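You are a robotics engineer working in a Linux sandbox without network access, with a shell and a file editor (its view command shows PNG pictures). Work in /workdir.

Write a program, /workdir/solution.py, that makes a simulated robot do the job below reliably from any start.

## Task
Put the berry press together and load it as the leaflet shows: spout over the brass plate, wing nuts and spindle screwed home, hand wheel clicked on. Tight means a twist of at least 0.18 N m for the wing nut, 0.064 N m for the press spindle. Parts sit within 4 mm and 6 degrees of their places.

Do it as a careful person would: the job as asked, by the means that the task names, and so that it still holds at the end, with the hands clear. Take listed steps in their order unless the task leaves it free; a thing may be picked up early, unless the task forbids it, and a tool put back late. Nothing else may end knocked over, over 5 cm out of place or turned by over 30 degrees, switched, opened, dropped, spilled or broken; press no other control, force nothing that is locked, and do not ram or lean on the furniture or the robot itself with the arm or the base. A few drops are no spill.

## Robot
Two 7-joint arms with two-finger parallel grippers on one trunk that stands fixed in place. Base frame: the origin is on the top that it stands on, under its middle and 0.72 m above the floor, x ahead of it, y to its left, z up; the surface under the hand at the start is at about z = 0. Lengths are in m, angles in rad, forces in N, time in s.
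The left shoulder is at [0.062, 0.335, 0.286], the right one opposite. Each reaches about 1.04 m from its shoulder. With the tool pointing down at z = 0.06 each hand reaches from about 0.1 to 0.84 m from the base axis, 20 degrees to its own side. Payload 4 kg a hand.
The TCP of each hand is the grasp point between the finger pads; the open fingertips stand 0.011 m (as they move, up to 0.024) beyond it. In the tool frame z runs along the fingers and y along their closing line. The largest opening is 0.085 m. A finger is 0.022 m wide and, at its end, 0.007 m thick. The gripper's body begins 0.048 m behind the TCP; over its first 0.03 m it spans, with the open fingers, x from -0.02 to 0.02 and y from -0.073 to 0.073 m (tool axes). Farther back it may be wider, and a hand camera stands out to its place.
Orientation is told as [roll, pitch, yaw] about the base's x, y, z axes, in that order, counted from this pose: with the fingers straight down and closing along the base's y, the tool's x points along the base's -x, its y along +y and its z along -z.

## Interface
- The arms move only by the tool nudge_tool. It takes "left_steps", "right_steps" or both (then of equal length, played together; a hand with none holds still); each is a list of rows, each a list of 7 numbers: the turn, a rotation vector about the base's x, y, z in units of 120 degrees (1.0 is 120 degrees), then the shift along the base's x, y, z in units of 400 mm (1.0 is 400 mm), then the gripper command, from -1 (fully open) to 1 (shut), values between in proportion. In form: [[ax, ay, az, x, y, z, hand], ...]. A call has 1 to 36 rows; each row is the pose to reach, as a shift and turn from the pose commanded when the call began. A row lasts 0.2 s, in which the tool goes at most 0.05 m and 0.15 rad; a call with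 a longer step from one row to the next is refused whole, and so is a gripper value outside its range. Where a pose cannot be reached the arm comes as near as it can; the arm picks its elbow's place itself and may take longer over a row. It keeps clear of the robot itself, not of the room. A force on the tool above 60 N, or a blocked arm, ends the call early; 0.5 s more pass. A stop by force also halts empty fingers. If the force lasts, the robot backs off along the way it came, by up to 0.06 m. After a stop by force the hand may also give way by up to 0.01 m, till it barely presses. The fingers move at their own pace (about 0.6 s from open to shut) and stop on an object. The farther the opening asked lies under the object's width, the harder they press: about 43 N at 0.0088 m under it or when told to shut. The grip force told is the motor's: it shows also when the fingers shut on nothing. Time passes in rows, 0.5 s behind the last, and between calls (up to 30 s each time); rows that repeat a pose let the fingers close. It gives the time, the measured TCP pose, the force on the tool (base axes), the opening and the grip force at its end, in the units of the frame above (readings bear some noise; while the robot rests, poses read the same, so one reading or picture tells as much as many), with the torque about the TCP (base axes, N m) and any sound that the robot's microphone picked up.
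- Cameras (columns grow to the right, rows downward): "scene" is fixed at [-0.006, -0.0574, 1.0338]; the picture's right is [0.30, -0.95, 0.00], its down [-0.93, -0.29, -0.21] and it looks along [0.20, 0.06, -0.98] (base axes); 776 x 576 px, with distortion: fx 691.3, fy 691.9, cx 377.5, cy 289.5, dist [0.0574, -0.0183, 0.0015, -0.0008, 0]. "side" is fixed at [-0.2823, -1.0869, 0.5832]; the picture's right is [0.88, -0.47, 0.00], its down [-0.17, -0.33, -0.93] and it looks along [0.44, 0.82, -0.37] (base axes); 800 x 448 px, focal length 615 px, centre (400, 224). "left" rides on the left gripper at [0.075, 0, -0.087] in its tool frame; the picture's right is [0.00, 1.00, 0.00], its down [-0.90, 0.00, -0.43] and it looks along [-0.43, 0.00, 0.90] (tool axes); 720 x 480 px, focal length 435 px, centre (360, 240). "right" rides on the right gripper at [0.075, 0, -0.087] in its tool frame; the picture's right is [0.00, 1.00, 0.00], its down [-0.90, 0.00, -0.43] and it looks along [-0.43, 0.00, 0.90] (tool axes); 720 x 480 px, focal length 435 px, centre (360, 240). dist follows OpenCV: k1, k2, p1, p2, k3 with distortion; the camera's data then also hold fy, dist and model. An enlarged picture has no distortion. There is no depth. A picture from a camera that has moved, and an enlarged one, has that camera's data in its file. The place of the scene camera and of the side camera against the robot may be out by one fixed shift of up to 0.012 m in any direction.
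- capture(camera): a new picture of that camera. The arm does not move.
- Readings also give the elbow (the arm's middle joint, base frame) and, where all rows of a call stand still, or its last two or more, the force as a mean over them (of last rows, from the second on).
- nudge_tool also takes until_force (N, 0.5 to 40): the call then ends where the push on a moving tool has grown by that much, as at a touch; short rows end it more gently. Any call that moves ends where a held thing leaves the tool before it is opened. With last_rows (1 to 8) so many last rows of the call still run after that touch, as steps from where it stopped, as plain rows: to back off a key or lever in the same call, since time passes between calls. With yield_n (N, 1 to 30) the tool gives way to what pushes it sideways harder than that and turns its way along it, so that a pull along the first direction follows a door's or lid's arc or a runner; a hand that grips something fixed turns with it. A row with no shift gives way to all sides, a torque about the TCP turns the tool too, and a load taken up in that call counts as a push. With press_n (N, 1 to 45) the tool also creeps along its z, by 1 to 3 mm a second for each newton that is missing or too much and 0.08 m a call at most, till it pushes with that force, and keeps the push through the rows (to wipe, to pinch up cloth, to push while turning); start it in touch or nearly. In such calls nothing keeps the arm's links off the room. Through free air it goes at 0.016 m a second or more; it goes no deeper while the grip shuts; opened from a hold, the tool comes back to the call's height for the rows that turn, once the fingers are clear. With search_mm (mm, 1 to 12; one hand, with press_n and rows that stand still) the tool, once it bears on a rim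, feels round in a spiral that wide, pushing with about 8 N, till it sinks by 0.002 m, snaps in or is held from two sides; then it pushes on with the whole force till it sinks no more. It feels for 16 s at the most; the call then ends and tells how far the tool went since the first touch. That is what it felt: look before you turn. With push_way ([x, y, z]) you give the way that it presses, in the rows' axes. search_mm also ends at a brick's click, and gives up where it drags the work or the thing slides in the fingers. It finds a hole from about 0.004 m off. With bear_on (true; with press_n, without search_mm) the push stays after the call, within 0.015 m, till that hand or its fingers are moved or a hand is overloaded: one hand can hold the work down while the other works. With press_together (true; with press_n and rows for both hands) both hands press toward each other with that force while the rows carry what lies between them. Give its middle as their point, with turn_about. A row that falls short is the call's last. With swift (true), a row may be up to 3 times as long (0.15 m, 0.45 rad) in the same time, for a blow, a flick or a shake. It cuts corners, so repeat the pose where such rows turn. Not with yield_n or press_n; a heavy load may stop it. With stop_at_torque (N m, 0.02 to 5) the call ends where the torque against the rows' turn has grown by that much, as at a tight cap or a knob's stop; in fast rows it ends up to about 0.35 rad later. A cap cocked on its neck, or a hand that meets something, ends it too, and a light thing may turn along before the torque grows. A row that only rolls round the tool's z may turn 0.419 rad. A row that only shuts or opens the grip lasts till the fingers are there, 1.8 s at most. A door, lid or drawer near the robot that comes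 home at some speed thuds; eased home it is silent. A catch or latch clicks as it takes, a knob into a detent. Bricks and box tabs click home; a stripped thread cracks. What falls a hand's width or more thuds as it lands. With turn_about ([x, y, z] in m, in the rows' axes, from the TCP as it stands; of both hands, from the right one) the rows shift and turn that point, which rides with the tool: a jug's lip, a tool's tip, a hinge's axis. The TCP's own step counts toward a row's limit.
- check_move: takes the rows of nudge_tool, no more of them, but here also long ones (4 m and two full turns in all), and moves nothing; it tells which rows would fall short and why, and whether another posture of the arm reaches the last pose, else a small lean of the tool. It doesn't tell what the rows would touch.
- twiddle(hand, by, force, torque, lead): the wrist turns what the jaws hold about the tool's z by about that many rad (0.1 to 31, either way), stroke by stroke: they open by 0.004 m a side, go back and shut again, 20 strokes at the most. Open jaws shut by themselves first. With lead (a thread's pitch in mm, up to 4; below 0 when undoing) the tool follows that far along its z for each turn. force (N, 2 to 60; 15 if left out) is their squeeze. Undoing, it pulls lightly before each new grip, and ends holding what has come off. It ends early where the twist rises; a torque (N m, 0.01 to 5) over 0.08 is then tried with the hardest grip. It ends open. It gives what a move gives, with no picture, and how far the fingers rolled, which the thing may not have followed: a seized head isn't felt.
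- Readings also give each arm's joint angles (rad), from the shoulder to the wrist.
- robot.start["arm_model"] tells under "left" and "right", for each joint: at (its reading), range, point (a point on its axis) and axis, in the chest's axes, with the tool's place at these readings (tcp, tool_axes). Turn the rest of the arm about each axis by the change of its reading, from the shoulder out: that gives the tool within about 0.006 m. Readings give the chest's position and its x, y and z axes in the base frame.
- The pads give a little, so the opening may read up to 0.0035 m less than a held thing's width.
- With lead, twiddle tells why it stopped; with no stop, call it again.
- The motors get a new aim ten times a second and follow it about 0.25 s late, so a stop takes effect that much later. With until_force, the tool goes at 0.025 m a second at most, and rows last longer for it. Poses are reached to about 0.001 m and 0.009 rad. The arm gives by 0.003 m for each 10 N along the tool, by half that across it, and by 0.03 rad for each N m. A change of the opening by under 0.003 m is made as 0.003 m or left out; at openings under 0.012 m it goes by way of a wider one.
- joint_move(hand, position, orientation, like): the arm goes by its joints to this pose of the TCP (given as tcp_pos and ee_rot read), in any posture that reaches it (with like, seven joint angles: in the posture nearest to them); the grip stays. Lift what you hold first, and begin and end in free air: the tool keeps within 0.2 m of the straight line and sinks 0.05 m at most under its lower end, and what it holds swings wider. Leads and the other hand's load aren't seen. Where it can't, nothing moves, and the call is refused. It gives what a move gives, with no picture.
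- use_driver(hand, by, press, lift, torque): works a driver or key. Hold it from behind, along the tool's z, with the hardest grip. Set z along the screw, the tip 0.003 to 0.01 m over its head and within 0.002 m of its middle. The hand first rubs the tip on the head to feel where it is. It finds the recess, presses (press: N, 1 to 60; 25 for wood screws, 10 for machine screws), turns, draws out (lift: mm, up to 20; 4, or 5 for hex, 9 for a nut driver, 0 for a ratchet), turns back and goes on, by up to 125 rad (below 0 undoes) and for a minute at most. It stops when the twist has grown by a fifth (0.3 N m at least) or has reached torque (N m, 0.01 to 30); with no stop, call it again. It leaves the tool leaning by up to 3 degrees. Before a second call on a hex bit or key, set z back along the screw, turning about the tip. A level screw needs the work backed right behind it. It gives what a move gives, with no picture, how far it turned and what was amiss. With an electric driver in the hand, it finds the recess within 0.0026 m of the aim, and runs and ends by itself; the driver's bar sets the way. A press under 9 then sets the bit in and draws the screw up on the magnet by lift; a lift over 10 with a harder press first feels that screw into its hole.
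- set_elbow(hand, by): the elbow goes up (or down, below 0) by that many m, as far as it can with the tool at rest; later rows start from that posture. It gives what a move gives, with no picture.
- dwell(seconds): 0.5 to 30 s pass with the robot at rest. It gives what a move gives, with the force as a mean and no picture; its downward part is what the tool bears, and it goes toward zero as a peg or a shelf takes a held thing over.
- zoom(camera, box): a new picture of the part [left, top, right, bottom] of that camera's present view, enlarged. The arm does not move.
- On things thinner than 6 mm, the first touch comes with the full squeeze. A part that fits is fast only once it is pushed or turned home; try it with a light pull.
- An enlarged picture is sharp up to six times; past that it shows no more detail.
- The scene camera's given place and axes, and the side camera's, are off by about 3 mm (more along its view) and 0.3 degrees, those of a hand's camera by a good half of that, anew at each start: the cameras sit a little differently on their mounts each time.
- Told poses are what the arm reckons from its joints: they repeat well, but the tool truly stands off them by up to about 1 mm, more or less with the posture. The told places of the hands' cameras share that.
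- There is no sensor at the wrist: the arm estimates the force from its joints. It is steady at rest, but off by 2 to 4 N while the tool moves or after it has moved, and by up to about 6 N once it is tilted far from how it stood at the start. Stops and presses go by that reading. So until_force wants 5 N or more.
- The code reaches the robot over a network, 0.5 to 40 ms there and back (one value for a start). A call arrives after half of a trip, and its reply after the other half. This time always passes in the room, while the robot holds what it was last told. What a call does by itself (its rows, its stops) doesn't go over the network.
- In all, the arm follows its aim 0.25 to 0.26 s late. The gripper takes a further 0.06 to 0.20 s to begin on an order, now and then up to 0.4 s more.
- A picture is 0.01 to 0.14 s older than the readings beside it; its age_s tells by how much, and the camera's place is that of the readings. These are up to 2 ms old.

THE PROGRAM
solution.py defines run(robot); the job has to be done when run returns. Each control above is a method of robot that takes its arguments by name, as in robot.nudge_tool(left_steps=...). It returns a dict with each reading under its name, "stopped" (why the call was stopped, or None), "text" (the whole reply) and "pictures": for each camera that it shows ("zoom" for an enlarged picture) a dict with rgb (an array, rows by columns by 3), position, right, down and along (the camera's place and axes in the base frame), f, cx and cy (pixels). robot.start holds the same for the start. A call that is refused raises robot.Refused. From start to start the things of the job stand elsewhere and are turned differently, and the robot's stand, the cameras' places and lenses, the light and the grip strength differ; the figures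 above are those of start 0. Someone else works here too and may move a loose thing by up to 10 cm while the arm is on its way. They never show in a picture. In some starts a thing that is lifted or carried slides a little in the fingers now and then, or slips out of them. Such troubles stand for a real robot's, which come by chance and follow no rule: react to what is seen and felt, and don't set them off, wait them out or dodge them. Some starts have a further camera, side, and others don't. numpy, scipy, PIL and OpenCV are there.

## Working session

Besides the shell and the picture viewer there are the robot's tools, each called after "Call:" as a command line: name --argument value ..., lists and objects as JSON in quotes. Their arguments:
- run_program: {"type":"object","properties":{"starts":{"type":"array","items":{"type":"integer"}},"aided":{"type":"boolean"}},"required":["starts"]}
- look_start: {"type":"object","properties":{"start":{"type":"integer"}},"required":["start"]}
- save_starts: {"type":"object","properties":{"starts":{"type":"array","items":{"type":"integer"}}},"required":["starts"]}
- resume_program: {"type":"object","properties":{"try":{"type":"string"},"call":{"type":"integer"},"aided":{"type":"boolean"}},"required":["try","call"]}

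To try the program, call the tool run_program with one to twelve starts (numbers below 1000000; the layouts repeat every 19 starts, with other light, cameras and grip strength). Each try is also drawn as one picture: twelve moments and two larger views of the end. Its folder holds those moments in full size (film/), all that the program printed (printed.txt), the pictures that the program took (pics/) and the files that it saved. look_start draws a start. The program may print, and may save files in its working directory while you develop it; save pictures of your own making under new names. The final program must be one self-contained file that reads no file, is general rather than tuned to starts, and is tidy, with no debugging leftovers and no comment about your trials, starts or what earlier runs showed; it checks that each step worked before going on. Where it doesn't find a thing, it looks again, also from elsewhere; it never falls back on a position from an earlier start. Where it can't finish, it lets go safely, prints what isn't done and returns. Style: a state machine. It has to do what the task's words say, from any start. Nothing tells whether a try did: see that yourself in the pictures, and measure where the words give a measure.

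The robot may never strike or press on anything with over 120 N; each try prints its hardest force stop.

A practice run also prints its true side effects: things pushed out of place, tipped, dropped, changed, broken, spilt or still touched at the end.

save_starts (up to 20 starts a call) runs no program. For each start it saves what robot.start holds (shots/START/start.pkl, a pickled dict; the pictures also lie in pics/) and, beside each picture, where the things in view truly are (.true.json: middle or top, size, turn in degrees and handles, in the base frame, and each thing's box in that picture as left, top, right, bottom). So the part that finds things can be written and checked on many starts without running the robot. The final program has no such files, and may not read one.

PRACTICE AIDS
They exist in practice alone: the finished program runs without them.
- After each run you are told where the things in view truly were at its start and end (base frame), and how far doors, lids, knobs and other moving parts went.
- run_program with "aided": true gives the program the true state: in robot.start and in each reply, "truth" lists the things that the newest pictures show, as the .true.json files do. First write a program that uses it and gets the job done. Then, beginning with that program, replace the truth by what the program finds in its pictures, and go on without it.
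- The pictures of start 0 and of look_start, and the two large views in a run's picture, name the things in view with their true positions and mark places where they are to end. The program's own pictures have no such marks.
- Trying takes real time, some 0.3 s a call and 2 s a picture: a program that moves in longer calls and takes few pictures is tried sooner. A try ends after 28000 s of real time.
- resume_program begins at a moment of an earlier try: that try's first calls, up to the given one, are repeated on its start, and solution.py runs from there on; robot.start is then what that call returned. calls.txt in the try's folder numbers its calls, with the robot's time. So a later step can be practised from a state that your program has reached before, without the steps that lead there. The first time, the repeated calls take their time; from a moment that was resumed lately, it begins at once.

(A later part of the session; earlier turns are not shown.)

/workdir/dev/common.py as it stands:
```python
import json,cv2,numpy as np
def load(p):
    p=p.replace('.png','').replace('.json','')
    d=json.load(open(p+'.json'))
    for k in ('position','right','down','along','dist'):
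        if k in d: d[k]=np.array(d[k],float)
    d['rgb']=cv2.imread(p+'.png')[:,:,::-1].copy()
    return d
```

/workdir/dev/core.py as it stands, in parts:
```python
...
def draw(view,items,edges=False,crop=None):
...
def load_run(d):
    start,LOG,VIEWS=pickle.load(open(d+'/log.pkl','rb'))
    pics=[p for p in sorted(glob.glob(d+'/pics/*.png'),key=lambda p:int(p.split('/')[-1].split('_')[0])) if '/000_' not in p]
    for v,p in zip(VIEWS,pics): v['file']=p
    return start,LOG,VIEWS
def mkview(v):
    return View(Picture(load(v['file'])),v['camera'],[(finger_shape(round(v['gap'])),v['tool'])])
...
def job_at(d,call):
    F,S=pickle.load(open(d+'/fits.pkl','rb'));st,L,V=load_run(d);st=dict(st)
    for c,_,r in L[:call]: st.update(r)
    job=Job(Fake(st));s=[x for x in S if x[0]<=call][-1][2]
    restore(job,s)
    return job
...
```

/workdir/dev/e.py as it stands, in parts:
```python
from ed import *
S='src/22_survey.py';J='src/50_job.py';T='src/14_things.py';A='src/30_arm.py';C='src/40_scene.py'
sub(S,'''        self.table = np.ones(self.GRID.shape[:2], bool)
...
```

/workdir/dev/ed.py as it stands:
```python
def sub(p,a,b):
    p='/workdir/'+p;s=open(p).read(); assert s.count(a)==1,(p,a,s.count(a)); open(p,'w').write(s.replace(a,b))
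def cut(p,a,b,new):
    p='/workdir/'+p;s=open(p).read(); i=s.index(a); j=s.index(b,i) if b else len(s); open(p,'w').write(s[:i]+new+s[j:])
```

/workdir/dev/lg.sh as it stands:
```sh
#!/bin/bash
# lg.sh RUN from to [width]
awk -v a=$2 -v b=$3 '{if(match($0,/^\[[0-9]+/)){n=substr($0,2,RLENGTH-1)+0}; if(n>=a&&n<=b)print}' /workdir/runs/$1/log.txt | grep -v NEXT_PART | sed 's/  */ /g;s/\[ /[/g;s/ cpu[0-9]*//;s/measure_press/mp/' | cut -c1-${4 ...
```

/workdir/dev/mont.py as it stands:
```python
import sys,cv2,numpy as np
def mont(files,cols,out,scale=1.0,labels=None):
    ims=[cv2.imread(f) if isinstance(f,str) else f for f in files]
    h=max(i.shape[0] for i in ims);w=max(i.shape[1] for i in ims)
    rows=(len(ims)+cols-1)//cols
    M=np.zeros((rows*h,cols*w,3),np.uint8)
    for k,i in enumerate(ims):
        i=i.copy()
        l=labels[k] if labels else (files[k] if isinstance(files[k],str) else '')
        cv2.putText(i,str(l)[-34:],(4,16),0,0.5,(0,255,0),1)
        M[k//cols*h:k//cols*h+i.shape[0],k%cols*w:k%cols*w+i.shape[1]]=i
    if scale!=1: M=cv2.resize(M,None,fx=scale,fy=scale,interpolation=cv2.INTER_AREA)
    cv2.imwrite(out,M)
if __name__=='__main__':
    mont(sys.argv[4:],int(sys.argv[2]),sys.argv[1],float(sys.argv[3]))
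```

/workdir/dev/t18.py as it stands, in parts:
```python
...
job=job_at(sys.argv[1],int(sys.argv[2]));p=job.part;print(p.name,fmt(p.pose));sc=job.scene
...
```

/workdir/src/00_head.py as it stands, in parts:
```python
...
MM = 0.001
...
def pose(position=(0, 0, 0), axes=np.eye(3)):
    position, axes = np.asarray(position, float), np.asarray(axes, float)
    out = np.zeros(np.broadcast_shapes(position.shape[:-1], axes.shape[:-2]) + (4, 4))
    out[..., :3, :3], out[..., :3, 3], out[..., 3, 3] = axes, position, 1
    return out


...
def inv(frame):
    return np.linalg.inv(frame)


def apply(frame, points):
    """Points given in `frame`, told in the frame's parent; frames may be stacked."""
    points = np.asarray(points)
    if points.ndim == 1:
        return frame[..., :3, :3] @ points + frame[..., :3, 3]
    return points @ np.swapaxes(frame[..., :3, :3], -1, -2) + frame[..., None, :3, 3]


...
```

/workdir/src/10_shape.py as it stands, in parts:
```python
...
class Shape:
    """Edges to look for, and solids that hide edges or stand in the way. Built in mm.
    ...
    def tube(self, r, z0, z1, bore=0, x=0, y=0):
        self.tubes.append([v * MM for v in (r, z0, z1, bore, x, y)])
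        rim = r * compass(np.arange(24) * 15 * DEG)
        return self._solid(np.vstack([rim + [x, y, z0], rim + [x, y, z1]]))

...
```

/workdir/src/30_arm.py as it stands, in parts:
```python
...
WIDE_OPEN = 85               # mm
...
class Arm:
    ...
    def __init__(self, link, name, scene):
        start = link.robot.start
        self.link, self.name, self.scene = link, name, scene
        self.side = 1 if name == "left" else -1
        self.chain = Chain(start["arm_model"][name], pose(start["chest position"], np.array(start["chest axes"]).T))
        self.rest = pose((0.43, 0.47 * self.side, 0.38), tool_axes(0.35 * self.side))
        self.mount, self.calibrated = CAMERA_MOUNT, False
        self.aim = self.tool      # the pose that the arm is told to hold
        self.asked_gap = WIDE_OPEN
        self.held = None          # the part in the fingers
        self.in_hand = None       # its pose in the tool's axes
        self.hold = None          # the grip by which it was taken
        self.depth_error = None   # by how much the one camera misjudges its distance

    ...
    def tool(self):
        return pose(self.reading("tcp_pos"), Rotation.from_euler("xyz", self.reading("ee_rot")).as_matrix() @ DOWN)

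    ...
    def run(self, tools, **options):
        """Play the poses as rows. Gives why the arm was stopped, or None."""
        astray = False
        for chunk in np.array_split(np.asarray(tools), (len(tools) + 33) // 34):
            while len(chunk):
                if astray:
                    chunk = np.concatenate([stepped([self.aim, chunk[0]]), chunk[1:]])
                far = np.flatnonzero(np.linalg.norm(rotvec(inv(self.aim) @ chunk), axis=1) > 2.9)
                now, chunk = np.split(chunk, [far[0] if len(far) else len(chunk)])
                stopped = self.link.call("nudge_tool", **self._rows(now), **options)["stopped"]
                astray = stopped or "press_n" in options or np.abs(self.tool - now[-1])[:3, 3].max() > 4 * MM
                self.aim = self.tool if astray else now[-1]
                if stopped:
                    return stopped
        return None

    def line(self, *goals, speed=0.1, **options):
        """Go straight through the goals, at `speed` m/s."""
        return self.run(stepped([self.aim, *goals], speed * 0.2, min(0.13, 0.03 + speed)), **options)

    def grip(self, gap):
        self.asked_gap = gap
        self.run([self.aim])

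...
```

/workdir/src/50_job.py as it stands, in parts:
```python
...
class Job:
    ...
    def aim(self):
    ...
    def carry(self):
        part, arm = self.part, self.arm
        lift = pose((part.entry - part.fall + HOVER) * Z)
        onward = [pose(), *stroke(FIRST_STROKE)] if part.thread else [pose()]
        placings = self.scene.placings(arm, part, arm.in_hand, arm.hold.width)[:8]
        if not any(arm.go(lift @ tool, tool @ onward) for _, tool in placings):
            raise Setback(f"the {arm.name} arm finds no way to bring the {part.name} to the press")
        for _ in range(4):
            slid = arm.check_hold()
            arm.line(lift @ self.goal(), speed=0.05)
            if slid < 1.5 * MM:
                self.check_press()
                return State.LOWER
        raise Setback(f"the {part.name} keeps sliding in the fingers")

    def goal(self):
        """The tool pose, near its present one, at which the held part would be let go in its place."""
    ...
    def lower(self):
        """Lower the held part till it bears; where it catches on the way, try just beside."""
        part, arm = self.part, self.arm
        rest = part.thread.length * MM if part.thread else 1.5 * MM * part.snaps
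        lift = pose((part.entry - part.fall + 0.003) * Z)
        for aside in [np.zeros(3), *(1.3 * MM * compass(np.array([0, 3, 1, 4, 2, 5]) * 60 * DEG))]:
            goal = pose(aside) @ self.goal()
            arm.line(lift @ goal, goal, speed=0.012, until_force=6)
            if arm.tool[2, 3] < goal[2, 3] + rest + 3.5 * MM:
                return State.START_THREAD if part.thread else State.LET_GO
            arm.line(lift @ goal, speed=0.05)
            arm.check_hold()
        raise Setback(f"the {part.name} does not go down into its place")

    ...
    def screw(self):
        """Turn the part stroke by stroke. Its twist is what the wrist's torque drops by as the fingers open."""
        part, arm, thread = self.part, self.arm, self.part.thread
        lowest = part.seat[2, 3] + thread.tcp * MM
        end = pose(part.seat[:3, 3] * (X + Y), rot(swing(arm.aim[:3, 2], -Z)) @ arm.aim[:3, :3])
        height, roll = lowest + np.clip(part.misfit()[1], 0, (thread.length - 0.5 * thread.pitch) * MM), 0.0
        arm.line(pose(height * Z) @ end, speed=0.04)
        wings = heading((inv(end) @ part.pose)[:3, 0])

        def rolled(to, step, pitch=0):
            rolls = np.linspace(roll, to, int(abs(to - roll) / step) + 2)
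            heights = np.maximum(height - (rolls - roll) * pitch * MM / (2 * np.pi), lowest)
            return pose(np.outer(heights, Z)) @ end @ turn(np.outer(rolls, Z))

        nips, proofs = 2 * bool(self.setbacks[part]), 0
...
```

```bash
cd /workdir/dev; python - <<'E'
from ed import *
sub('src/30_arm.py',"""        astray = False
        for chunk in""","""        for chunk in""")
sub('src/30_arm.py',"""                if astray:
                    chunk""","""                if self.astray:
                    chunk""")
sub('src/30_arm.py',"""                astray = stopped or "press_n" in options or np.abs(self.tool - now[-1])[:3, 3].max() > 4 * MM
                self.aim = self.tool if astray else now[-1]
""","""                end = now[-1] @ pose(apply(inv(now[-1]), self.tool[:3, 3]) * Z * ("press_n" in options))
                self.astray = bool(stopped) or np.abs(self.tool - end)[:3, 3].max() > 4 * MM
                self.aim = self.tool if self.astray else end
""")
sub('src/30_arm.py',"""        self.asked_gap = WIDE_OPEN
        self.held = None ""","""        self.astray = False       # whether its last move ended elsewhere than planned
        self.asked_gap = WIDE_OPEN
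        self.held = None """)
sub('src/30_arm.py',"""    def grip(self, gap):
""","""    def settle(self, goal):
        \"\"\"Go to a pose close by in free air, and make up for what a load has drawn the arm off its aim.\"\"\"
        for _ in range(3):
            self.line(goal, speed=0.04)
            if np.linalg.norm((self.tool - goal)[:3, 3]) < 1.2 * MM:
                return
            self.aim, self.astray = self.tool, True

    def grip(self, gap):
""")
sub('src/50_job.py',"arm.line(pose(height * Z) @ end, speed=0.04)","arm.settle(pose(height * Z) @ end)")
sub('src/50_job.py',"arm.line(lift @ self.goal(), speed=0.05)","arm.settle(lift @ self.goal())")
sub('src/50_job.py',"arm.line(lift @ goal, speed=0.05)","arm.settle(lift @ goal)")
E
sed -i 's/| cut -c1-\${4:-200}/| sed "s\/.stops so far[^]]*\/\/" | cut -c1-${4:-200}/' lg.sh
for r in 10 5 7 13 16 9 4; do echo == $r; grep -n -A4 "take .* w \(35.8\|3.7\|16\) " ../runs/024_start$r/log.txt | sed "s/.stops so far[^]]*//;s/  */ /g;s/q \[.*//;s/M \[[^]]*\]//;s/nudge_tool//" | grep -v "_see_held\|^--" | cut -c1-170; done
```

```text
== 10
200: take right w 35.8 cost 2.19 final False lean 30 worldlean 19 
201- fit77 take wing nut s 0.82 d [ 0.3 -0.6 0. ] r [-0. -0. -0.] at [ 503. -279.2 2.6] tilt 27.9 yaw 135.9 err [-1.6 0.5 -1. ] ttilt 27
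202- # 307  right {'until_force': 8} [] z 34.6 F [-0.7 -1. -0.8]  gap 47.9 grip 0.1 q7 -1.868
203- # 308  right {} [] z 34.3 F [-0.4 -1.1 -0.7]  gap 36.1 grip 36.7 q7 -1.868
220: take right w 35.8 cost 0.70 final True lean 0 worldlean 1 
221- fit82 take wing nut s 0.08 d [-29.7 2.5 0. ] r [-0. -0. 0.] at [ 491.9 -276.3 9.8] tilt 0.5 yaw -131.0 err [99.9 73.8 -0.7] ttilt 0
222- [330] SETBACK in pick wing nut: the wing nut is no longer where it was seen
223-[330 t445 cpu96] RECOVER WING NUT right
224-[333 t449 cpu96] SURVEY WING NUT right
234: take right w 35.8 cost 0.70 final True lean 0 worldlean 0 
235- fit85 take wing nut s 0.80 d [ 0.2 -0.4 0. ] r [-0. 0. -0.] at [ 391.3 -350. 8.7] tilt 0.2 yaw -119.8 err [-0.7 -0. -1.8] ttilt 0
236- # 387  right {'until_force': 8} [] z 38.9 F [-0.4 -0.4 0.2]  gap 47.9 grip 0.1 q7 -0.81
237- # 388  right {} [] z 38.8 F [-0.3 -0.4 0.3]  gap 36.1 grip 32.9 q7 -0.81
340: take right w 35.8 cost 2.19 final False lean 90 worldlean 2 
341- fit97 take wing nut s 0.66 d [-0. -0.6 0. ] r [-0. 0. 0.] at [ 384. -141.7 6.1] tilt 88.5 yaw -134.6 err [-0.8 -1.1 -1.6] ttilt 90
342- # 565  right {'until_force': 8} [] z 25.7 F [ 0.1 -0.2 1.1]  gap 47.9 grip 0.1 q7 -1.236
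343- # 566  right {} [] z 29.2 F [ 0.8 1.1 10. ]  gap 26.0 grip 8.6 q7 -1.237
344- # 567  right {} [] z 30.4 F [ 0. -0.2 1.5]  gap 47.9 grip 0.1 q7 -1.237
354: take right w 35.8 cost 2.19 final False lean 90 worldlean 1 
355- fit100 take wing nut s 0.73 d [ 0.1 -0.7 0. ] r [ 0. 0. -0.] at [ 381.8 -145.2 7. ] tilt 90.8 yaw 48.3 err [-1.3 -0.9 -1.1] ttilt 90
356- # 587  right {'until_force': 8} [] z 26.2 F [-0.6 -0.3 2.9]  gap 47.9 grip 0.1 q7 -1.236
357- # 588  right {} [] z 29.4 F [-0.2 0.5 8.7]  gap 24.9 grip 8.4 q7 -1.236
358- # 589  right {} [] z 30.5 F [-0.6 -0.6 0.8]  gap 47.9 grip 0.1 q7 -1.236
367: take right w 35.8 cost 2.19 final False lean 90 worldlean 0 
368- fit103 take wing nut s 0.71 d [ 0.2 -0.9 0. ] r [ 0. -0. -0.] at [ 380.5 -146.6 6.4] tilt 89.7 yaw 49.4 err [-0.7 -1.4 -1.6] ttilt 90
369- # 608  right {'until_force': 8} [] z 25.3 F [-1. -0.8 0.4]  gap 47.9 grip 0.0 q7 -1.038
370- # 609  right {} [] z 29.3 F [-0.7 -0.4 8.5]  gap 26.0 grip 8.9 q7 -1.042
371- # 610  right {} [] z 30.7 F [ 0.5 -1.1 1. ]  gap 47.9 grip 0.1 q7 -1.042
380: take right w 35.8 cost 2.19 final False lean 90 worldlean 2 
381- fit106 take wing nut s 0.68 d [ 0.3 -0.6 0. ] r [0. 0. 0.] at [ 379.7 -146.8 6.5] tilt 88.6 yaw 52.2 err [-0.9 -1. -1.3] ttilt 90
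382- # 629  right {'until_force': 8} [] z 26.2 F [ 1. -0.1 1.5]  gap 47.9 grip 0.1 q7 -0.939
383- # 630  right {} [] z 29.0 F [ 1.6 -0.1 8. ]  gap 25.2 grip 6.3 q7 -0.946
384- # 631  right {} [] z 29.9 F [ 0.8 -0.9 0.3]  gap 47.6 grip 0.1 q7 -0.944
394: take right w 35.8 cost 2.19 final False lean 90 worldlean 1 
395- fit110 take wing nut s 0.72 d [-0. -0.6 0. ] r [ 0. -0. -0.] at [ 378.2 -148.2 7. ] tilt 90.3 yaw -123.9 err [-0.7 -0.9 -1. ] ttilt 90
396- # 650  right {'until_force': 8} [] z 26.0 F [0.7 0.4 0.8]  gap 47.6 grip 0.1 q7 -0.785
397- # 651  right {} [] z 29.8 F [ 2.3 -0.8 8.1]  gap 24.9 grip 5.8 q7 -0.791
398- # 652  right {} [] z 30.1 F [ 1.8 -1.1 0.6]  gap 47.9 grip 0.1 q7 -0.791
407: take right w 35.8 cost 2.19 final False lean 90 worldlean 2 
408- fit113 take wing nut s 0.62 d [-0.3 -1.5 0. ] r [ 0. -0. 0.] at [ 377. -150.8 6.2] tilt 88.6 yaw -121.9 err [-0.1 -0.8 -1.6] ttilt 90
409- # 673  right {'until_force': 8} [] z 25.4 F [0.5 0.4 0.9]  gap 42.0 grip 0.0 q7 -0.501
410- # 674  right {} [] z 29.3 F [-1.8 -0.7 8. ]  gap 25.5 grip 6.9 q7 -0.513
411- # 675  right {} [] z 30.4 F [-0.8 -0.3 0.3]  gap 47.9 grip 0.1 q7 -0.513
== 5
211: take right w 16 cost 0.45 final True lean 0 worldlean 1 
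212- fit77 take wing nut s 0.81 d [0.1 0. 0. ] r [ 0. -0. 0.] at [ 443.8 -276.2 10.6] tilt 0.6 yaw 14.1 err [ 0.7 -0.1 0.1] ttilt 0
213- # 363  right {'until_force': 8} [] z 39.3 F [ 1.1 -0.4 -2.4]  gap 27.5 grip 0.0 q7 0.316
214- # 364  right {} [] z 39.5 F [ 2.2 0.8 -1.8]  gap 16.0 grip 30.7 q7 0.316
334: take right w 35.8 cost 2.19 final False lean 90 worldlean 2 
335- fit91 take wing nut s 0.69 d [ 0. -0.5 0. ] r [-0. 0. 0.] at [ 536.3 -334.9 7.7] tilt 90.9 yaw 40.1 err [ 0.5 -0.1 -0.5] ttilt 90
336- # 594  right {'until_force': 8} [] z 26.7 F [ 0.6 -0.6 -0.2]  gap 48.3 grip 0.0 q7 -0.546
337- # 595  right {} [] z 29.8 F [ 0.7 -0.5 3.9]  gap 27.5 grip 0.1 q7 -0.55
338- # 596  right {} [] z 29.9 F [ 0.7 -1. -1.1]  gap 48.3 grip 0.1 q7 -0.552
347: take right w 35.8 cost 2.19 final False lean 90 worldlean 1 
348- fit94 take wing nut s 0.72 d [-0.2 -0.2 0. ] r [-0. 0. 0.] at [ 535.2 -336.4 7.3] tilt 90.0 yaw -140.9 err [ 0.2 0.2 -0.7] ttilt 90
349- # 615  right {'until_force': 8} [] z 26.2 F [ 2.5 -0.7 1.5]  gap 48.3 grip 0.1 q7 -0.525
350- # 616  right {} [] z 30.0 F [ 1.4 -1.6 3.4]  gap 25.6 grip 1.9 q7 -0.529
351- # 617  right {} [] z 28.0 F [ 0.5 -1.7 0.2]  gap 47.7 grip 0.0 q7 -0.527
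368: take right w 35.8 cost 2.24 final False lean 105 worldlean 16 
369- fit97 take wing nut s 0.65 d [-0.2 -0.1 0. ] r [-0. -0. -0.] at [ 534.2 -338.6 7.8] tilt 89.5 yaw -144.0 err [ 0.8 -0.3 -0.1] ttilt 90
370- # 636  right {'until_force': 8} [] z 25.7 F [ 1.1 -1.5 -0.5]  gap 47.7 grip 0.1 q7 -0.824
371- # 637  right {} [] z 25.7 F [ 1.1 -1.4 0.2]  gap 35.5 grip 34.4 q7 -0.824
383: take left w 16 cost 0.20 final True lean 0 worldlean 53 
384- fit103 take wing nut s 0.79 d [ 0.2 -0. 0. ] r [ 0. -0. -0.] at [439.1 141.7 64.2] tilt 53.2 yaw 9.8 err [ 0.3 0.3 -0.1] ttilt 53
385- # 650  left {'until_force': 8} [] z 79.6 F [ 2.7 2.5 -0.9]  gap 28.2 grip 0.1 q7 0.717
386- # 651  left {} [] z 79.6 F [ 2.4 2.1 -0.6]  gap 16.0 grip 30.4 q7 0.717
442: take left w 35.8 cost 0.70 final True lean 0 worldlean 1 
443- fit119 take wing nut s 0.79 d [ 0. -0.9 0. ] r [0. 0. 0.] at [347.2 12.2 130.5] tilt 0.6 yaw -6.9 err [ 0.2 1.3 -0. ] ttilt 0
444- # 701  left {'until_force': 8} [] z 161.0 F [0.7 1.6 0.4]  gap 47.7 grip 0.1 q7 -2.374
445- # 702  left {} [] z 161.1 F [0.7 0.6 0.3]  gap 35.8 grip 34.5 q7 -2.375
== 7
206: take right w 35.8 cost 1.15 final True lean 0 worldlean 0 
207- fit81 take wing nut s 0.78 d [-0.9 0.6 0. ] r [ 0. 0. -0.] at [389.2 -14.1 0. ] tilt 0.5 yaw 160.9 err [-0.7 -0.2 -0.5] ttilt 0
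208- # 304  right {'until_force': 8} [] z 34.5 F [ 1. -0.3 -2.7]  gap 48.5 grip 0.0 q7 0.127
209- # 305  right {} [] z 34.3 F [ 0.8 -0.4 -2.6]  gap 36.0 grip 45.3 q7 0.127
372: take right w 35.8 cost 2.34 final False lean 75 worldlean 15 
373- fit101 take wing nut s 0.72 d [-0.2 -0.6 0. ] r [ 0. -0. -0.] at [285.3 12.8 7.4] tilt 89.9 yaw 57.4 err [ 0.3 -1.1 -0.5] ttilt 90
374- # 707  right {'until_force': 8} [] z 25.4 F [ 0. -3.5 0.8]  gap 48.0 grip 0.2 q7 -2.056
375- # 708  right {} [] z 29.7 F [ 0. -2.2 7.8]  gap 27.6 grip 1.8 q7 -2.046
376- # 709  right {} [] z 30.0 F [ 0.2 -3.1 0.5]  gap 48.0 grip 0.1 q7 -2.046
386: take right w 35.8 cost 2.34 final False lean 75 worldlean 14 
387- fit104 take wing nut s 0.71 d [-0.1 -0.2 0. ] r [-0. -0. -0.] at [284.7 12. 7. ] tilt 88.8 yaw 58.7 err [-0.5 -1.1 -0.8] ttilt 90
388- # 729  right {'until_force': 8} [] z 25.9 F [ 0.5 -0.7 -0.3]  gap 48.0 grip 0.1 q7 -2.032
389- # 730  right {} [] z 26.1 F [ 0.7 -1. 0.1]  gap 34.8 grip 43.6 q7 -2.03
408: take right w 35.8 cost 1.15 final True lean 0 worldlean 1 
409- fit110 take wing nut s 0.81 d [-0.2 -0.2 0. ] r [ 0. 0. -0.] at [200.6 -33.1 -0.7] tilt 1.5 yaw 153.2 err [-0.6 -0.9 -1.2] ttilt 2
410- # 756  right {'until_force': 8} [] z 34.4 F [-0.2 -1.4 0.7]  gap 47.5 grip 0.0 q7 -0.901
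411- # 757  right {} [] z 34.4 F [-0.4 -1.3 0.7]  gap 36.0 grip 37.6 q7 -0.901
== 13
253: take right w 35.8 cost 0.70 final True lean 0 worldlean 1 
254- fit97 take wing nut s 0.80 d [ 0. -0. 0.] r [0. 0. 0.] at [ 485.3 -242.1 10.4] tilt 0.5 yaw -154.4 err [ 1.3 -0. -0.1] ttilt 0
255- # 448  right {'until_force': 8} [] z 40.4 F [-0.1 0.7 -0.1]  gap 48.3 grip 0.1 q7 -0.855
256- # 449  right {} [] z 40.3 F [-0.2 0.6 -0.1]  gap 36.0 grip 43.1 q7 -0.862
358: take right w 35.8 cost 2.19 final False lean 90 worldlean 2 
359- fit109 take wing nut s 0.74 d [-0.4 -0.1 0. ] r [-0. -0. -0.] at [ 528.7 -449.3 8.2] tilt 91.2 yaw -91.9 err [ 1.2 -0.7 0. ] ttilt 90
360- # 616  right {'until_force': 8} [] z 26.7 F [0.3 0.3 1.4]  gap 47.9 grip 0.1 q7 -0.009
361- # 617  right {} [] z 31.3 F [ 0.2 -0.2 5.1]  gap 25.2 grip 3.7 q7 -0.007
362- # 618  right {} [] z 31.3 F [ 0.5 1. -0.3]  gap 47.6 grip 0.1 q7 -0.003
371: take right w 35.8 cost 1.92 final False lean 90 worldlean 10 
372- fit112 take wing nut s 0.76 d [ 0.1 -0.3 0. ] r [-0. -0. -0.] at [ 529.7 -445.7 8.6] tilt 89.0 yaw -92.2 err [ 1.2 -0. 0.7] ttilt 90
373- # 637  right {'until_force': 8} [] z 28.0 F [0.3 0.3 1.5]  gap 47.6 grip 0.0 q7 -0.098
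374- # 638  right {} [] z 28.0 F [0.4 0.2 1.8]  gap 36.0 grip 35.5 q7 -0.098
382: take left w 16 cost 0.20 final True lean 0 worldlean 46 
383- fit118 take wing nut s 0.83 d [-0. 0.1 0. ] r [ 0. 0. -0.] at [439.4 142.4 62.5] tilt 45.7 yaw -6.1 err [0.6 0.2 0.1] ttilt 46
384- # 651  left {'until_force': 8} [] z 81.0 F [-1.2 1.9 0.6]  gap 27.6 grip 0.1 q7 0.85
385- # 652  left {} [] z 81.2 F [-1. 1.9 0.4]  gap 16.1 grip 32.0 q7 0.848
== 16
216: take right w 16 cost 0.45 final True lean 0 worldlean 0 
217- fit82 take wing nut s 0.80 d [-0.3 -0.1 0. ] r [ 0. -0. 0.] at [ 483.8 -247.6 10.3] tilt 0.4 yaw -116.2 err [-0.1 0.4 -0.2] ttilt 0
218- # 363  right {'until_force': 8} [] z 39.1 F [ 0.7 1.5 -0.2]  gap 28.4 grip 0.0 q7 0.593
219- # 364  right {} [] z 39.1 F [0.9 1.4 0.1]  gap 16.0 grip 31.4 q7 0.593
302: take right w 35.8 cost 2.24 final False lean 105 worldlean 15 
303- fit92 take wing nut s 0.69 d [-0.1 -0.3 0. ] r [0. 0. 0.] at [ 366.6 -160.4 7.3] tilt 89.6 yaw -170.6 err [-0. -0.1 -0.6] ttilt 90
304- # 472  right {'until_force': 8} [] z 25.6 F [ 0.5 1.8 -1. ]  gap 48.5 grip 0.0 q7 -1.059
305- # 473  right {} [] z 26.0 F [ 0.5 2.1 -0.5]  gap 35.5 grip 39.1 q7 -1.059
313: take left w 16 cost 0.45 final True lean 0 worldlean 54 
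314- fit98 take wing nut s 0.87 d [ 0.1 -0.4 0. ] r [-0. -0. 0.] at [ 440.4 -308.2 64.4] tilt 53.5 yaw 168.6 err [-0.4 -0.5 0.1] ttilt 53
315- # 486  left {'until_force': 8} [] z 81.8 F [-0.7 0.6 -3.3]  gap 28.1 grip 0.2 q7 0.309
316- # 487  left {} [] z 81.8 F [-0.6 0.6 -3.3]  gap 16.0 grip 28.5 q7 0.309
363: take right w 16 cost 0.45 final True lean 0 worldlean 0 
364- fit116 take wing nut s 0.76 d [-0.4 -0.6 0. ] r [-0. -0. 0.] at [345.2 -90.9 130.2] tilt 0.4 yaw -10.0 err [-0.8 -0.8 -0.3] ttilt 0
365- # 540  right {'until_force': 8} [] z 159.2 F [0. 2.3 0. ]  gap 27.5 grip 0.0 q7 1.724
366- # 541  right {} [] z 159.4 F [0.2 2.2 0.3]  gap 16.0 grip 28.9 q7 1.724
== 9
202: take right w 3.7 cost 1.92 final False lean 15 worldlean 34 
203- fit79 take wing nut s 0.81 d [-0.2 -0.7 0. ] r [0. 0. 0.] at [ 499.9 -305. 7.1] tilt 49.0 yaw 168.3 err [0.1 0.1 0.3] ttilt 49
204- # 316  right {'until_force': 8} [] z 45.1 F [ 0.4 1.6 -0.2]  gap 15.3 grip 0.0 q7 -0.164
205- # 317  right {} [] z 45.2 F [ 0.4 1.9 -0.1]  gap 4.1 grip 35.8 q7 -0.164
223: take right w 3.7 cost 1.92 final False lean 15 worldlean 32 
224- fit85 take wing nut s 0.78 d [-0.2 -0.1 0. ] r [0. 0. 0.] at [ 500.1 -315.4 6.9] tilt 46.9 yaw 169.0 err [ 0. -0.4 0.4] ttilt 47
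225- # 340  right {'until_force': 8} [] z 44.2 F [-0.4 0.8 0.9]  gap 16.0 grip 0.1 q7 -0.183
226- # 341  right {} [] z 45.2 F [ 0.1 0.9 -0.1]  gap 4.1 grip 35.5 q7 -0.183
244: take right w 3.7 cost 1.92 final False lean 15 worldlean 35 
245- fit91 take wing nut s 0.78 d [ 0.3 -0.6 0. ] r [ 0. -0. -0.] at [ 499.5 -316.3 7.2] tilt 49.9 yaw 170.5 err [ 0.8 -0.2 0.3] ttilt 49
246- # 364  right {'until_force': 8} [] z 45.0 F [1.3 0.7 0.4]  gap 16.0 grip 0.1 q7 -0.143
247- # 365  right {} [] z 45.0 F [1.4 0.5 0.6]  gap 4.1 grip 36.0 q7 -0.143
265: take right w 3.7 cost 1.92 final False lean 15 worldlean 34 
266- fit97 take wing nut s 0.80 d [-0.1 -0.4 0. ] r [-0. 0. -0.] at [ 499.7 -315.5 7.1] tilt 49.4 yaw 170.8 err [-0.1 0.5 0.3] ttilt 49
267- # 388  right {'until_force': 8} [] z 45.0 F [-0.4 0.5 0.1]  gap 16.0 grip 0.0 q7 -0.33
268- # 389  right {} [] z 44.8 F [-0.3 0.4 0.2]  gap 4.1 grip 36.4 q7 -0.33
286: take right w 3.7 cost 1.92 final False lean 15 worldlean 35 
287- fit103 take wing nut s 0.79 d [-0. -0.1 0. ] r [-0. 0. -0.] at [ 499.3 -314.6 7.3] tilt 49.9 yaw 169.6 err [ 0.5 -0.5 -0.6] ttilt 50
288- # 412  right {'until_force': 8} [] z 44.6 F [ 0.5 1.3 -0.1]  gap 16.0 grip 0.0 q7 -0.398
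289- # 413  right {} [] z 44.4 F [0.6 1.4 0. ]  gap 4.1 grip 36.0 q7 -0.398
308: take right w 3.7 cost 1.92 final False lean 15 worldlean 35 
309- fit109 take wing nut s 0.78 d [-0. -0.3 0. ] r [-0. -0. 0.] at [ 499.4 -315.6 7.2] tilt 49.8 yaw -9.7 err [ 0.6 -0.6 0.4] ttilt 49
310- # 437  right {'until_force': 8} [] z 44.4 F [1.4 0.8 0.3]  gap 16.0 grip 0.0 q7 -0.401
311- # 438  right {} [] z 44.5 F [1.6 0.7 0.5]  gap 4.1 grip 36.1 q7 -0.401
330: take right w 3.7 cost 1.92 final False lean 15 worldlean 33 
331- fit115 take wing nut s 0.79 d [-0.3 -0.4 0. ] r [-0. 0. 0.] at [ 499.9 -314.7 7. ] tilt 47.8 yaw 172.6 err [-0.1 0.3 0.4] ttilt 48
332- # 462  right {'until_force': 8} [] z 44.7 F [-0.2 0.8 1.2]  gap 16.0 grip 0.1 q7 -0.555
333- # 463  right {} [] z 45.5 F [-1.1 1.2 0.9]  gap 4.1 grip 35.8 q7 -0.553
352: take right w 3.7 cost 1.92 final False lean 15 worldlean 34 
353- fit121 take wing nut s 0.80 d [-0.2 -0.2 0. ] r [0. 0. 0.] at [ 499.5 -314.4 6.9] tilt 49.3 yaw 175.9 err [-0.3 -0.4 0.1] ttilt 49
354- # 487  right {'until_force': 8} [] z 44.7 F [-0.3 -0.5 -0.1]  gap 16.0 grip 0.0 q7 -0.347
355- # 488  right {} [] z 44.6 F [-0.2 -0.5 -0.1]  gap 4.1 grip 35.3 q7 -0.347
374: take right w 16 cost 0.45 final True lean 0 worldlean 45 
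375- fit127 take wing nut s 0.83 d [ 0.1 -0.3 0. ] r [-0. 0. 0.] at [ 500.9 -314.7 6.1] tilt 44.8 yaw 178.3 err [ 0.6 0.2 -0.1] ttilt 45
376- # 512  right {'until_force': 8} [] z 26.7 F [0.2 0.3 0.1]  gap 28.0 grip 0.1 q7 -0.098
377- # 513  right {} [] z 26.8 F [ 0.3 0.2 -0.1]  gap 16.0 grip 27.2 q7 -0.098
== 4
240: take right w 3.7 cost 1.92 final False lean 15 worldlean 8 
241- fit88 take wing nut s 0.79 d [0.1 0.1 0. ] r [-0. 0. -0.] at [ 510.5 -218.3 2.2] tilt 8.7 yaw -154.1 err [-0. -0.2 1.6] ttilt 8
242- # 427  right {'until_force': 8} [] z 41.5 F [-1.7 1.2 1.8]  gap 15.6 grip 0.0 q7 0.035
243- # 428  right {} [] z 41.3 F [-1.7 1.2 2. ]  gap 3.9 grip 36.8 q7 0.035
261: take right w 3.7 cost 3.98 final False lean 45 worldlean 17 
262- fit94 take wing nut s 0.76 d [-0.4 -0.8 0. ] r [-0. 0. -0.] at [ 498.4 -226.1 7.8] tilt 51.2 yaw -31.5 err [-0.2 -1.1 0.7] ttilt 51
263- # 451  right {'until_force': 8} [] z 48.6 F [0.1 1.6 1.6]  gap 16.1 grip 0.0 q7 2.054
264- # 452  right {} [] z 48.6 F [0.1 1.4 1.8]  gap 3.9 grip 36.9 q7 2.054
281: take right w 35.8 cost 0.70 final True lean 0 worldlean 1 
282- fit99 take wing nut s 0.83 d [ 0.1 -0.1 0. ] r [-0. 0. 0.] at [ 470. -198.2 10.5] tilt 0.6 yaw -65.8 err [ 0.1 -0.2 -0. ] ttilt 0
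283- # 476  right {'until_force': 8} [] z 40.6 F [-1.5 3.7 2.1]  gap 48.1 grip 0.1 q7 0.023
284- # 477  right {} [] z 40.6 F [-1.6 3.8 2.3]  gap 35.9 grip 40.4 q7 0.023
389: take left w 3.7 cost 2.74 final False lean 30 worldlean 13 
390- fit117 take wing nut s 0.82 d [ 0.6 -0.4 0. ] r [0. 0. 0.] at [ 338.3 -114.4 2.5] tilt 17.5 yaw 86.9 err [-0.1 -0.6 0.6] ttilt 18
391- # 608  left {'until_force': 8} [] z 44.4 F [-0.9 -0.5 -0.6]  gap 16.1 grip 0.1 q7 0.145
392- # 609  left {} [] z 45.3 F [ 0.1 -0.8 -0.1]  gap 3.9 grip 36.5 q7 0.147
409: take right w 35.8 cost 0.70 final True lean 0 worldlean 0 
410- fit122 take wing nut s 0.80 d [ 0.3 -0.1 0. ] r [-0. -0. 0.] at [ 304.4 -194.8 10.3] tilt 0.2 yaw -137.6 err [ 0.5 -0.8 -0.2] ttilt 0
411- # 632  right {'until_force': 8} [] z 40.2 F [-1.8 2.2 3. ]  gap 48.1 grip 0.1 q7 -1.166
412- # 633  right {} [] z 40.2 F [-1.8 2.2 3.1]  gap 35.9 grip 40.1 q7 -1.166
```

```bash
cd /workdir/dev; cat t20.py t18.py; for r in ../runs/024_start*; do grep -H -B3 "SHOVE" $r/log.txt | grep "locate\|SHOVE" | sed 's/  */ /g;s/..\/runs\///;s/.log.txt//;s/ d \[.*\] at/ at/;s/err.*ttilt/tt/' | cut -c1-150; done
```

```text
"""pickups at every pick state of the runs for nuts"""
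from core import *
for d in sys.argv[1:]:
    S=pickle.load(open(d+'/fits.pkl','rb'))[1]
    for n,name,s in S:
        if name!='shove': continue
        job=job_at(d,n);restore(job,s);p=job.part;sc=job.scene;t0=time.time()
        for b in job.boards: b.pose[2,3]=0
        P=list(itertools.islice(sc.pickups(p),3))
        print(d[-10:],n,fmt(p.pose),[(a.name[0],g.width,g.final,round(angle(g.tool[:3,2],-Z)/DEG),round(angle((p.pose@g.tool)[:3,2],-Z)/DEG),len(sc.takeovers(p,g.tool,g.width))) for a,g,_ in P],'' if P else [((l-f)[:2,3]/MM).round() for a,f,l in itertools.islice(sc.shoves(p),3)],f'{time.time()-t0:.1f}')
from core import *
job=job_at(sys.argv[1],int(sys.argv[2]));p=job.part;print(p.name,fmt(p.pose));sc=job.scene
print('pickups',[(a.name,g.width,g.final) for a,g,_ in itertools.islice(sc.pickups(p),5)])
for g in p.grips:
    T=p.pose@g.tool
    if T[2,2]<-.8:
        tips,rest=hand_points(g.width,LET_GO);way=T@pose(np.outer((0,-.015,-.04),Z))
        print(g.width,f"cost {g.cost:.2f} wl {angle(T[:3,2],-Z)/DEG:.0f} strain",[round(float(a.chain.strain(T)),1) for a in sc.arms],'self',round(p.shape.distance(apply(g.tool,np.vstack(hand_points(g.width+3,0)))).min()/MM,1),'tips',(sc.room(None,way,tips,[p],.01).min()/MM).round(1),'rest',(sc.room(None,way,rest,[p]).min()/MM).round(1))
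024_start10- fit94 locate wing nut s 0.71 at [ 351.8 -159.9 11.6] tilt 122.9 yaw -168.6 tt 122
024_start10:[501 t736 cpu151] SHOVE WING NUT right
024_start10- fit115 locate wing nut s 0.64 at [ 375. -152. 7.1] tilt 90.1 yaw 61.1 tt 90
024_start10:[689 t1102 cpu242] SHOVE WING NUT right
024_start10- fit117 locate wing nut s 0.65 at [ 385.7 -150. 7.1] tilt 90.3 yaw -99.3 tt 90
024_start10:[746 t1185 cpu256] SHOVE WING NUT right
024_start13- fit106 locate wing nut s 0.73 at [ 517.2 -410.7 12. ] tilt 123.2 yaw 94.4 tt 122
024_start13:[553 t762 cpu153] SHOVE WING NUT right
024_start5- fit74 locate wing nut s 0.65 at [ 503. -344.2 7.2] tilt 90.4 yaw 75.9 tt 90
024_start5:[302 t392 cpu86] SHOVE WING NUT right
024_start5- fit86 locate wing nut s 0.63 at [ 528.5 -337.4 8. ] tilt 89.5 yaw 73.4 tt 90
024_start5:[475 t651 cpu110] SHOVE WING NUT right
024_start5- fit88 locate wing nut s 0.69 at [ 542.8 -355. 12.1] tilt 122.7 yaw 44.5 tt 122
024_start5:[532 t725 cpu125] SHOVE WING NUT right
024_start7- fit90 locate wing nut s 0.69 at [294.1 -11.1 11.5] tilt 122.2 yaw -157.4 tt 122
024_start7:[408 t586 cpu110] SHOVE WING NUT right
024_start7- fit92 locate wing nut s 0.72 at [294.6 -10.4 11.7] tilt 122.7 yaw -157.4 tt 122
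024_start7:[469 t684 cpu133] SHOVE WING NUT left
024_start7- fit94 locate wing nut s 0.73 at [304.6 -3. 11.9] tilt 122.6 yaw -149.5 tt 122
024_start7:[526 t771 cpu156] SHOVE WING NUT left
024_start7- fit96 locate wing nut s 0.70 at [321.3 7.2 7.3] tilt 89.9 yaw 49.8 tt 90
024_start7:[588 t880 cpu181] SHOVE WING NUT left
024_start7- fit98 locate wing nut s 0.64 at [304.6 14.8 7.3] tilt 89.6 yaw 43.0 tt 90
024_start7:[645 t971 cpu206] SHOVE WING NUT left
```

```bash
cd /workdir/dev; for x in "10 501" "13 553" "5 302" "7 408"; do set -- $x; python t18.py ../runs/024_start$1 $2 | awk 'NR<3 || ($0 !~ /inf, inf/)' | sort -k14 -n -r | head -9; echo; done; cat > t30.py <<'E'
"""top view of the modelled scene + the pictures: t30.py RUN:CALL..."""
from core import *
ims=[]
for x in sys.argv[1:]:
    d,c=x.split(':');d='../runs/'+d;job=job_at(d,int(c));V=load_run(d)[2];p=job.part
    vs=[v for v in V if not v['at'] and v['tag'].startswith('survey')];last=max([v['call'] for v in vs if v['call']<=int(c)]);vs=[v for v in vs if last-45<v['call']<=last]
    def off(v):
        q=apply(inv(v['camera']),p.centre);return abs(q[0]/q[2])+abs(q[1]/q[2]+.2)
    v=mkview(min(vs,key=off));big=Shape(5).tube(90,0,1).line((0,0,0),(0,0,1))
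    ims.append(draw(v,[(big,pose(p.centre)),(p.shape,p.pose)]+[(b.shape,b.pose) for b in job.boards+[job.foot]],crop=600))
mont(ims,min(3,len(ims)) if len(ims)!=4 else 2,'/workdir/view/a.png',labels=sys.argv[1:])
E
python t30.py 024_start10:501 024_start13:553 024_start5:302 024_start7:408
```

```text
35.8 cost 2.27 wl 14 strain [0.2, 0.2] self 1.4 tips -5.3 rest 12.8
35.8 cost 2.17 wl 14 strain [0.2, 0.2] self 1.5 tips -6.3 rest 11.8
35.8 cost 2.54 wl 19 strain [0.2, 0.2] self 1.7 tips -8.3 rest 10.9
35.8 cost 2.44 wl 19 strain [0.2, 0.2] self 1.6 tips -9.2 rest 10.9
35.8 cost 2.07 wl 14 strain [0.2, 0.2] self 1.4 tips -7.3 rest 10.8
35.8 cost 2.34 wl 19 strain [0.2, 0.2] self 1.8 tips -10.2 rest 10.6
35.8 cost 2.12 wl 8 strain [0.0, 0.3] self 1.4 tips -3.4 rest 10.6
35.8 cost 2.00 wl 12 strain [0.1, 0.2] self 1.6 tips -2.2 rest 10.5
35.8 cost 2.02 wl 8 strain [0.0, 0.3] self 1.4 tips -4.4 rest 10.4

35.8 cost 1.70 wl 18 strain [inf, 0.1] self 1.6 tips -2.9 rest 18.8
35.8 cost 2.12 wl 8 strain [inf, 0.0] self 1.4 tips -3.1 rest 18.3
35.8 cost 1.60 wl 18 strain [inf, 0.1] self 1.6 tips -3.8 rest 17.8
35.8 cost 2.02 wl 8 strain [inf, 0.0] self 1.4 tips -4.1 rest 17.3
35.8 cost 1.50 wl 18 strain [inf, 0.1] self 1.6 tips -4.8 rest 16.9
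35.8 cost 1.92 wl 8 strain [inf, 0.0] self 1.4 tips -5.1 rest 16.3
35.8 cost 1.85 wl 3 strain [inf, 0.0] self 1.6 tips -0.2 rest 16.1
35.8 cost 1.97 wl 20 strain [inf, 0.1] self 1.5 tips -5.7 rest 16.0
35.8 cost 1.40 wl 18 strain [inf, 0.1] self 1.6 tips -5.7 rest 15.9

35.8 cost 2.34 wl 15 strain [inf, 0.0] self 1.6 tips -5.1 rest 2.4
35.8 cost 2.24 wl 15 strain [inf, 0.0] self 1.6 tips -4.9 rest 1.5
35.8 cost 2.49 wl 30 strain [inf, 0.1] self 1.7 tips -5.3 rest 1.3
35.8 cost 1.99 wl 0 strain [inf, 0.0] self 1.6 tips -4.9 rest 1.3
35.8 cost 2.09 wl 0 strain [inf, 0.0] self 1.6 tips -5.1 rest 1.0
35.8 cost 2.19 wl 0 strain [inf, 0.0] self 1.8 tips -4.6 rest 0.6
35.8 cost 2.14 wl 15 strain [inf, 0.0] self 1.6 tips -4.9 rest 0.5
35.8 cost 1.89 wl 0 strain [inf, 0.0] self 1.7 tips -4.7 rest 0.5
35.8 cost 2.39 wl 30 strain [inf, 0.1] self 1.6 tips -4.8 rest 0.3

35.8 cost 2.27 wl 14 strain [0.0, 0.2] self 1.4 tips -5.0 rest 11.7
35.8 cost 2.17 wl 14 strain [0.0, 0.2] self 1.5 tips -5.9 rest 11.3
35.8 cost 2.07 wl 14 strain [0.0, 0.2] self 1.4 tips -6.9 rest 10.3
35.8 cost 2.00 wl 13 strain [inf, 0.1] self 1.6 tips -2.4 rest 10.2
35.8 cost 2.00 wl 13 strain [0.0, 0.2] self 1.6 tips -2.4 rest 9.9
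35.8 cost 1.97 wl 14 strain [0.0, 0.2] self 1.5 tips -7.9 rest 9.4
35.8 cost 1.90 wl 13 strain [inf, 0.1] self 1.6 tips -3.4 rest 9.2
35.8 cost 1.90 wl 13 strain [0.0, 0.2] self 1.6 tips -3.4 rest 9.0
35.8 cost 2.42 wl 28 strain [1.0, 0.1] self 1.4 tips -7.3 rest 8.6
```

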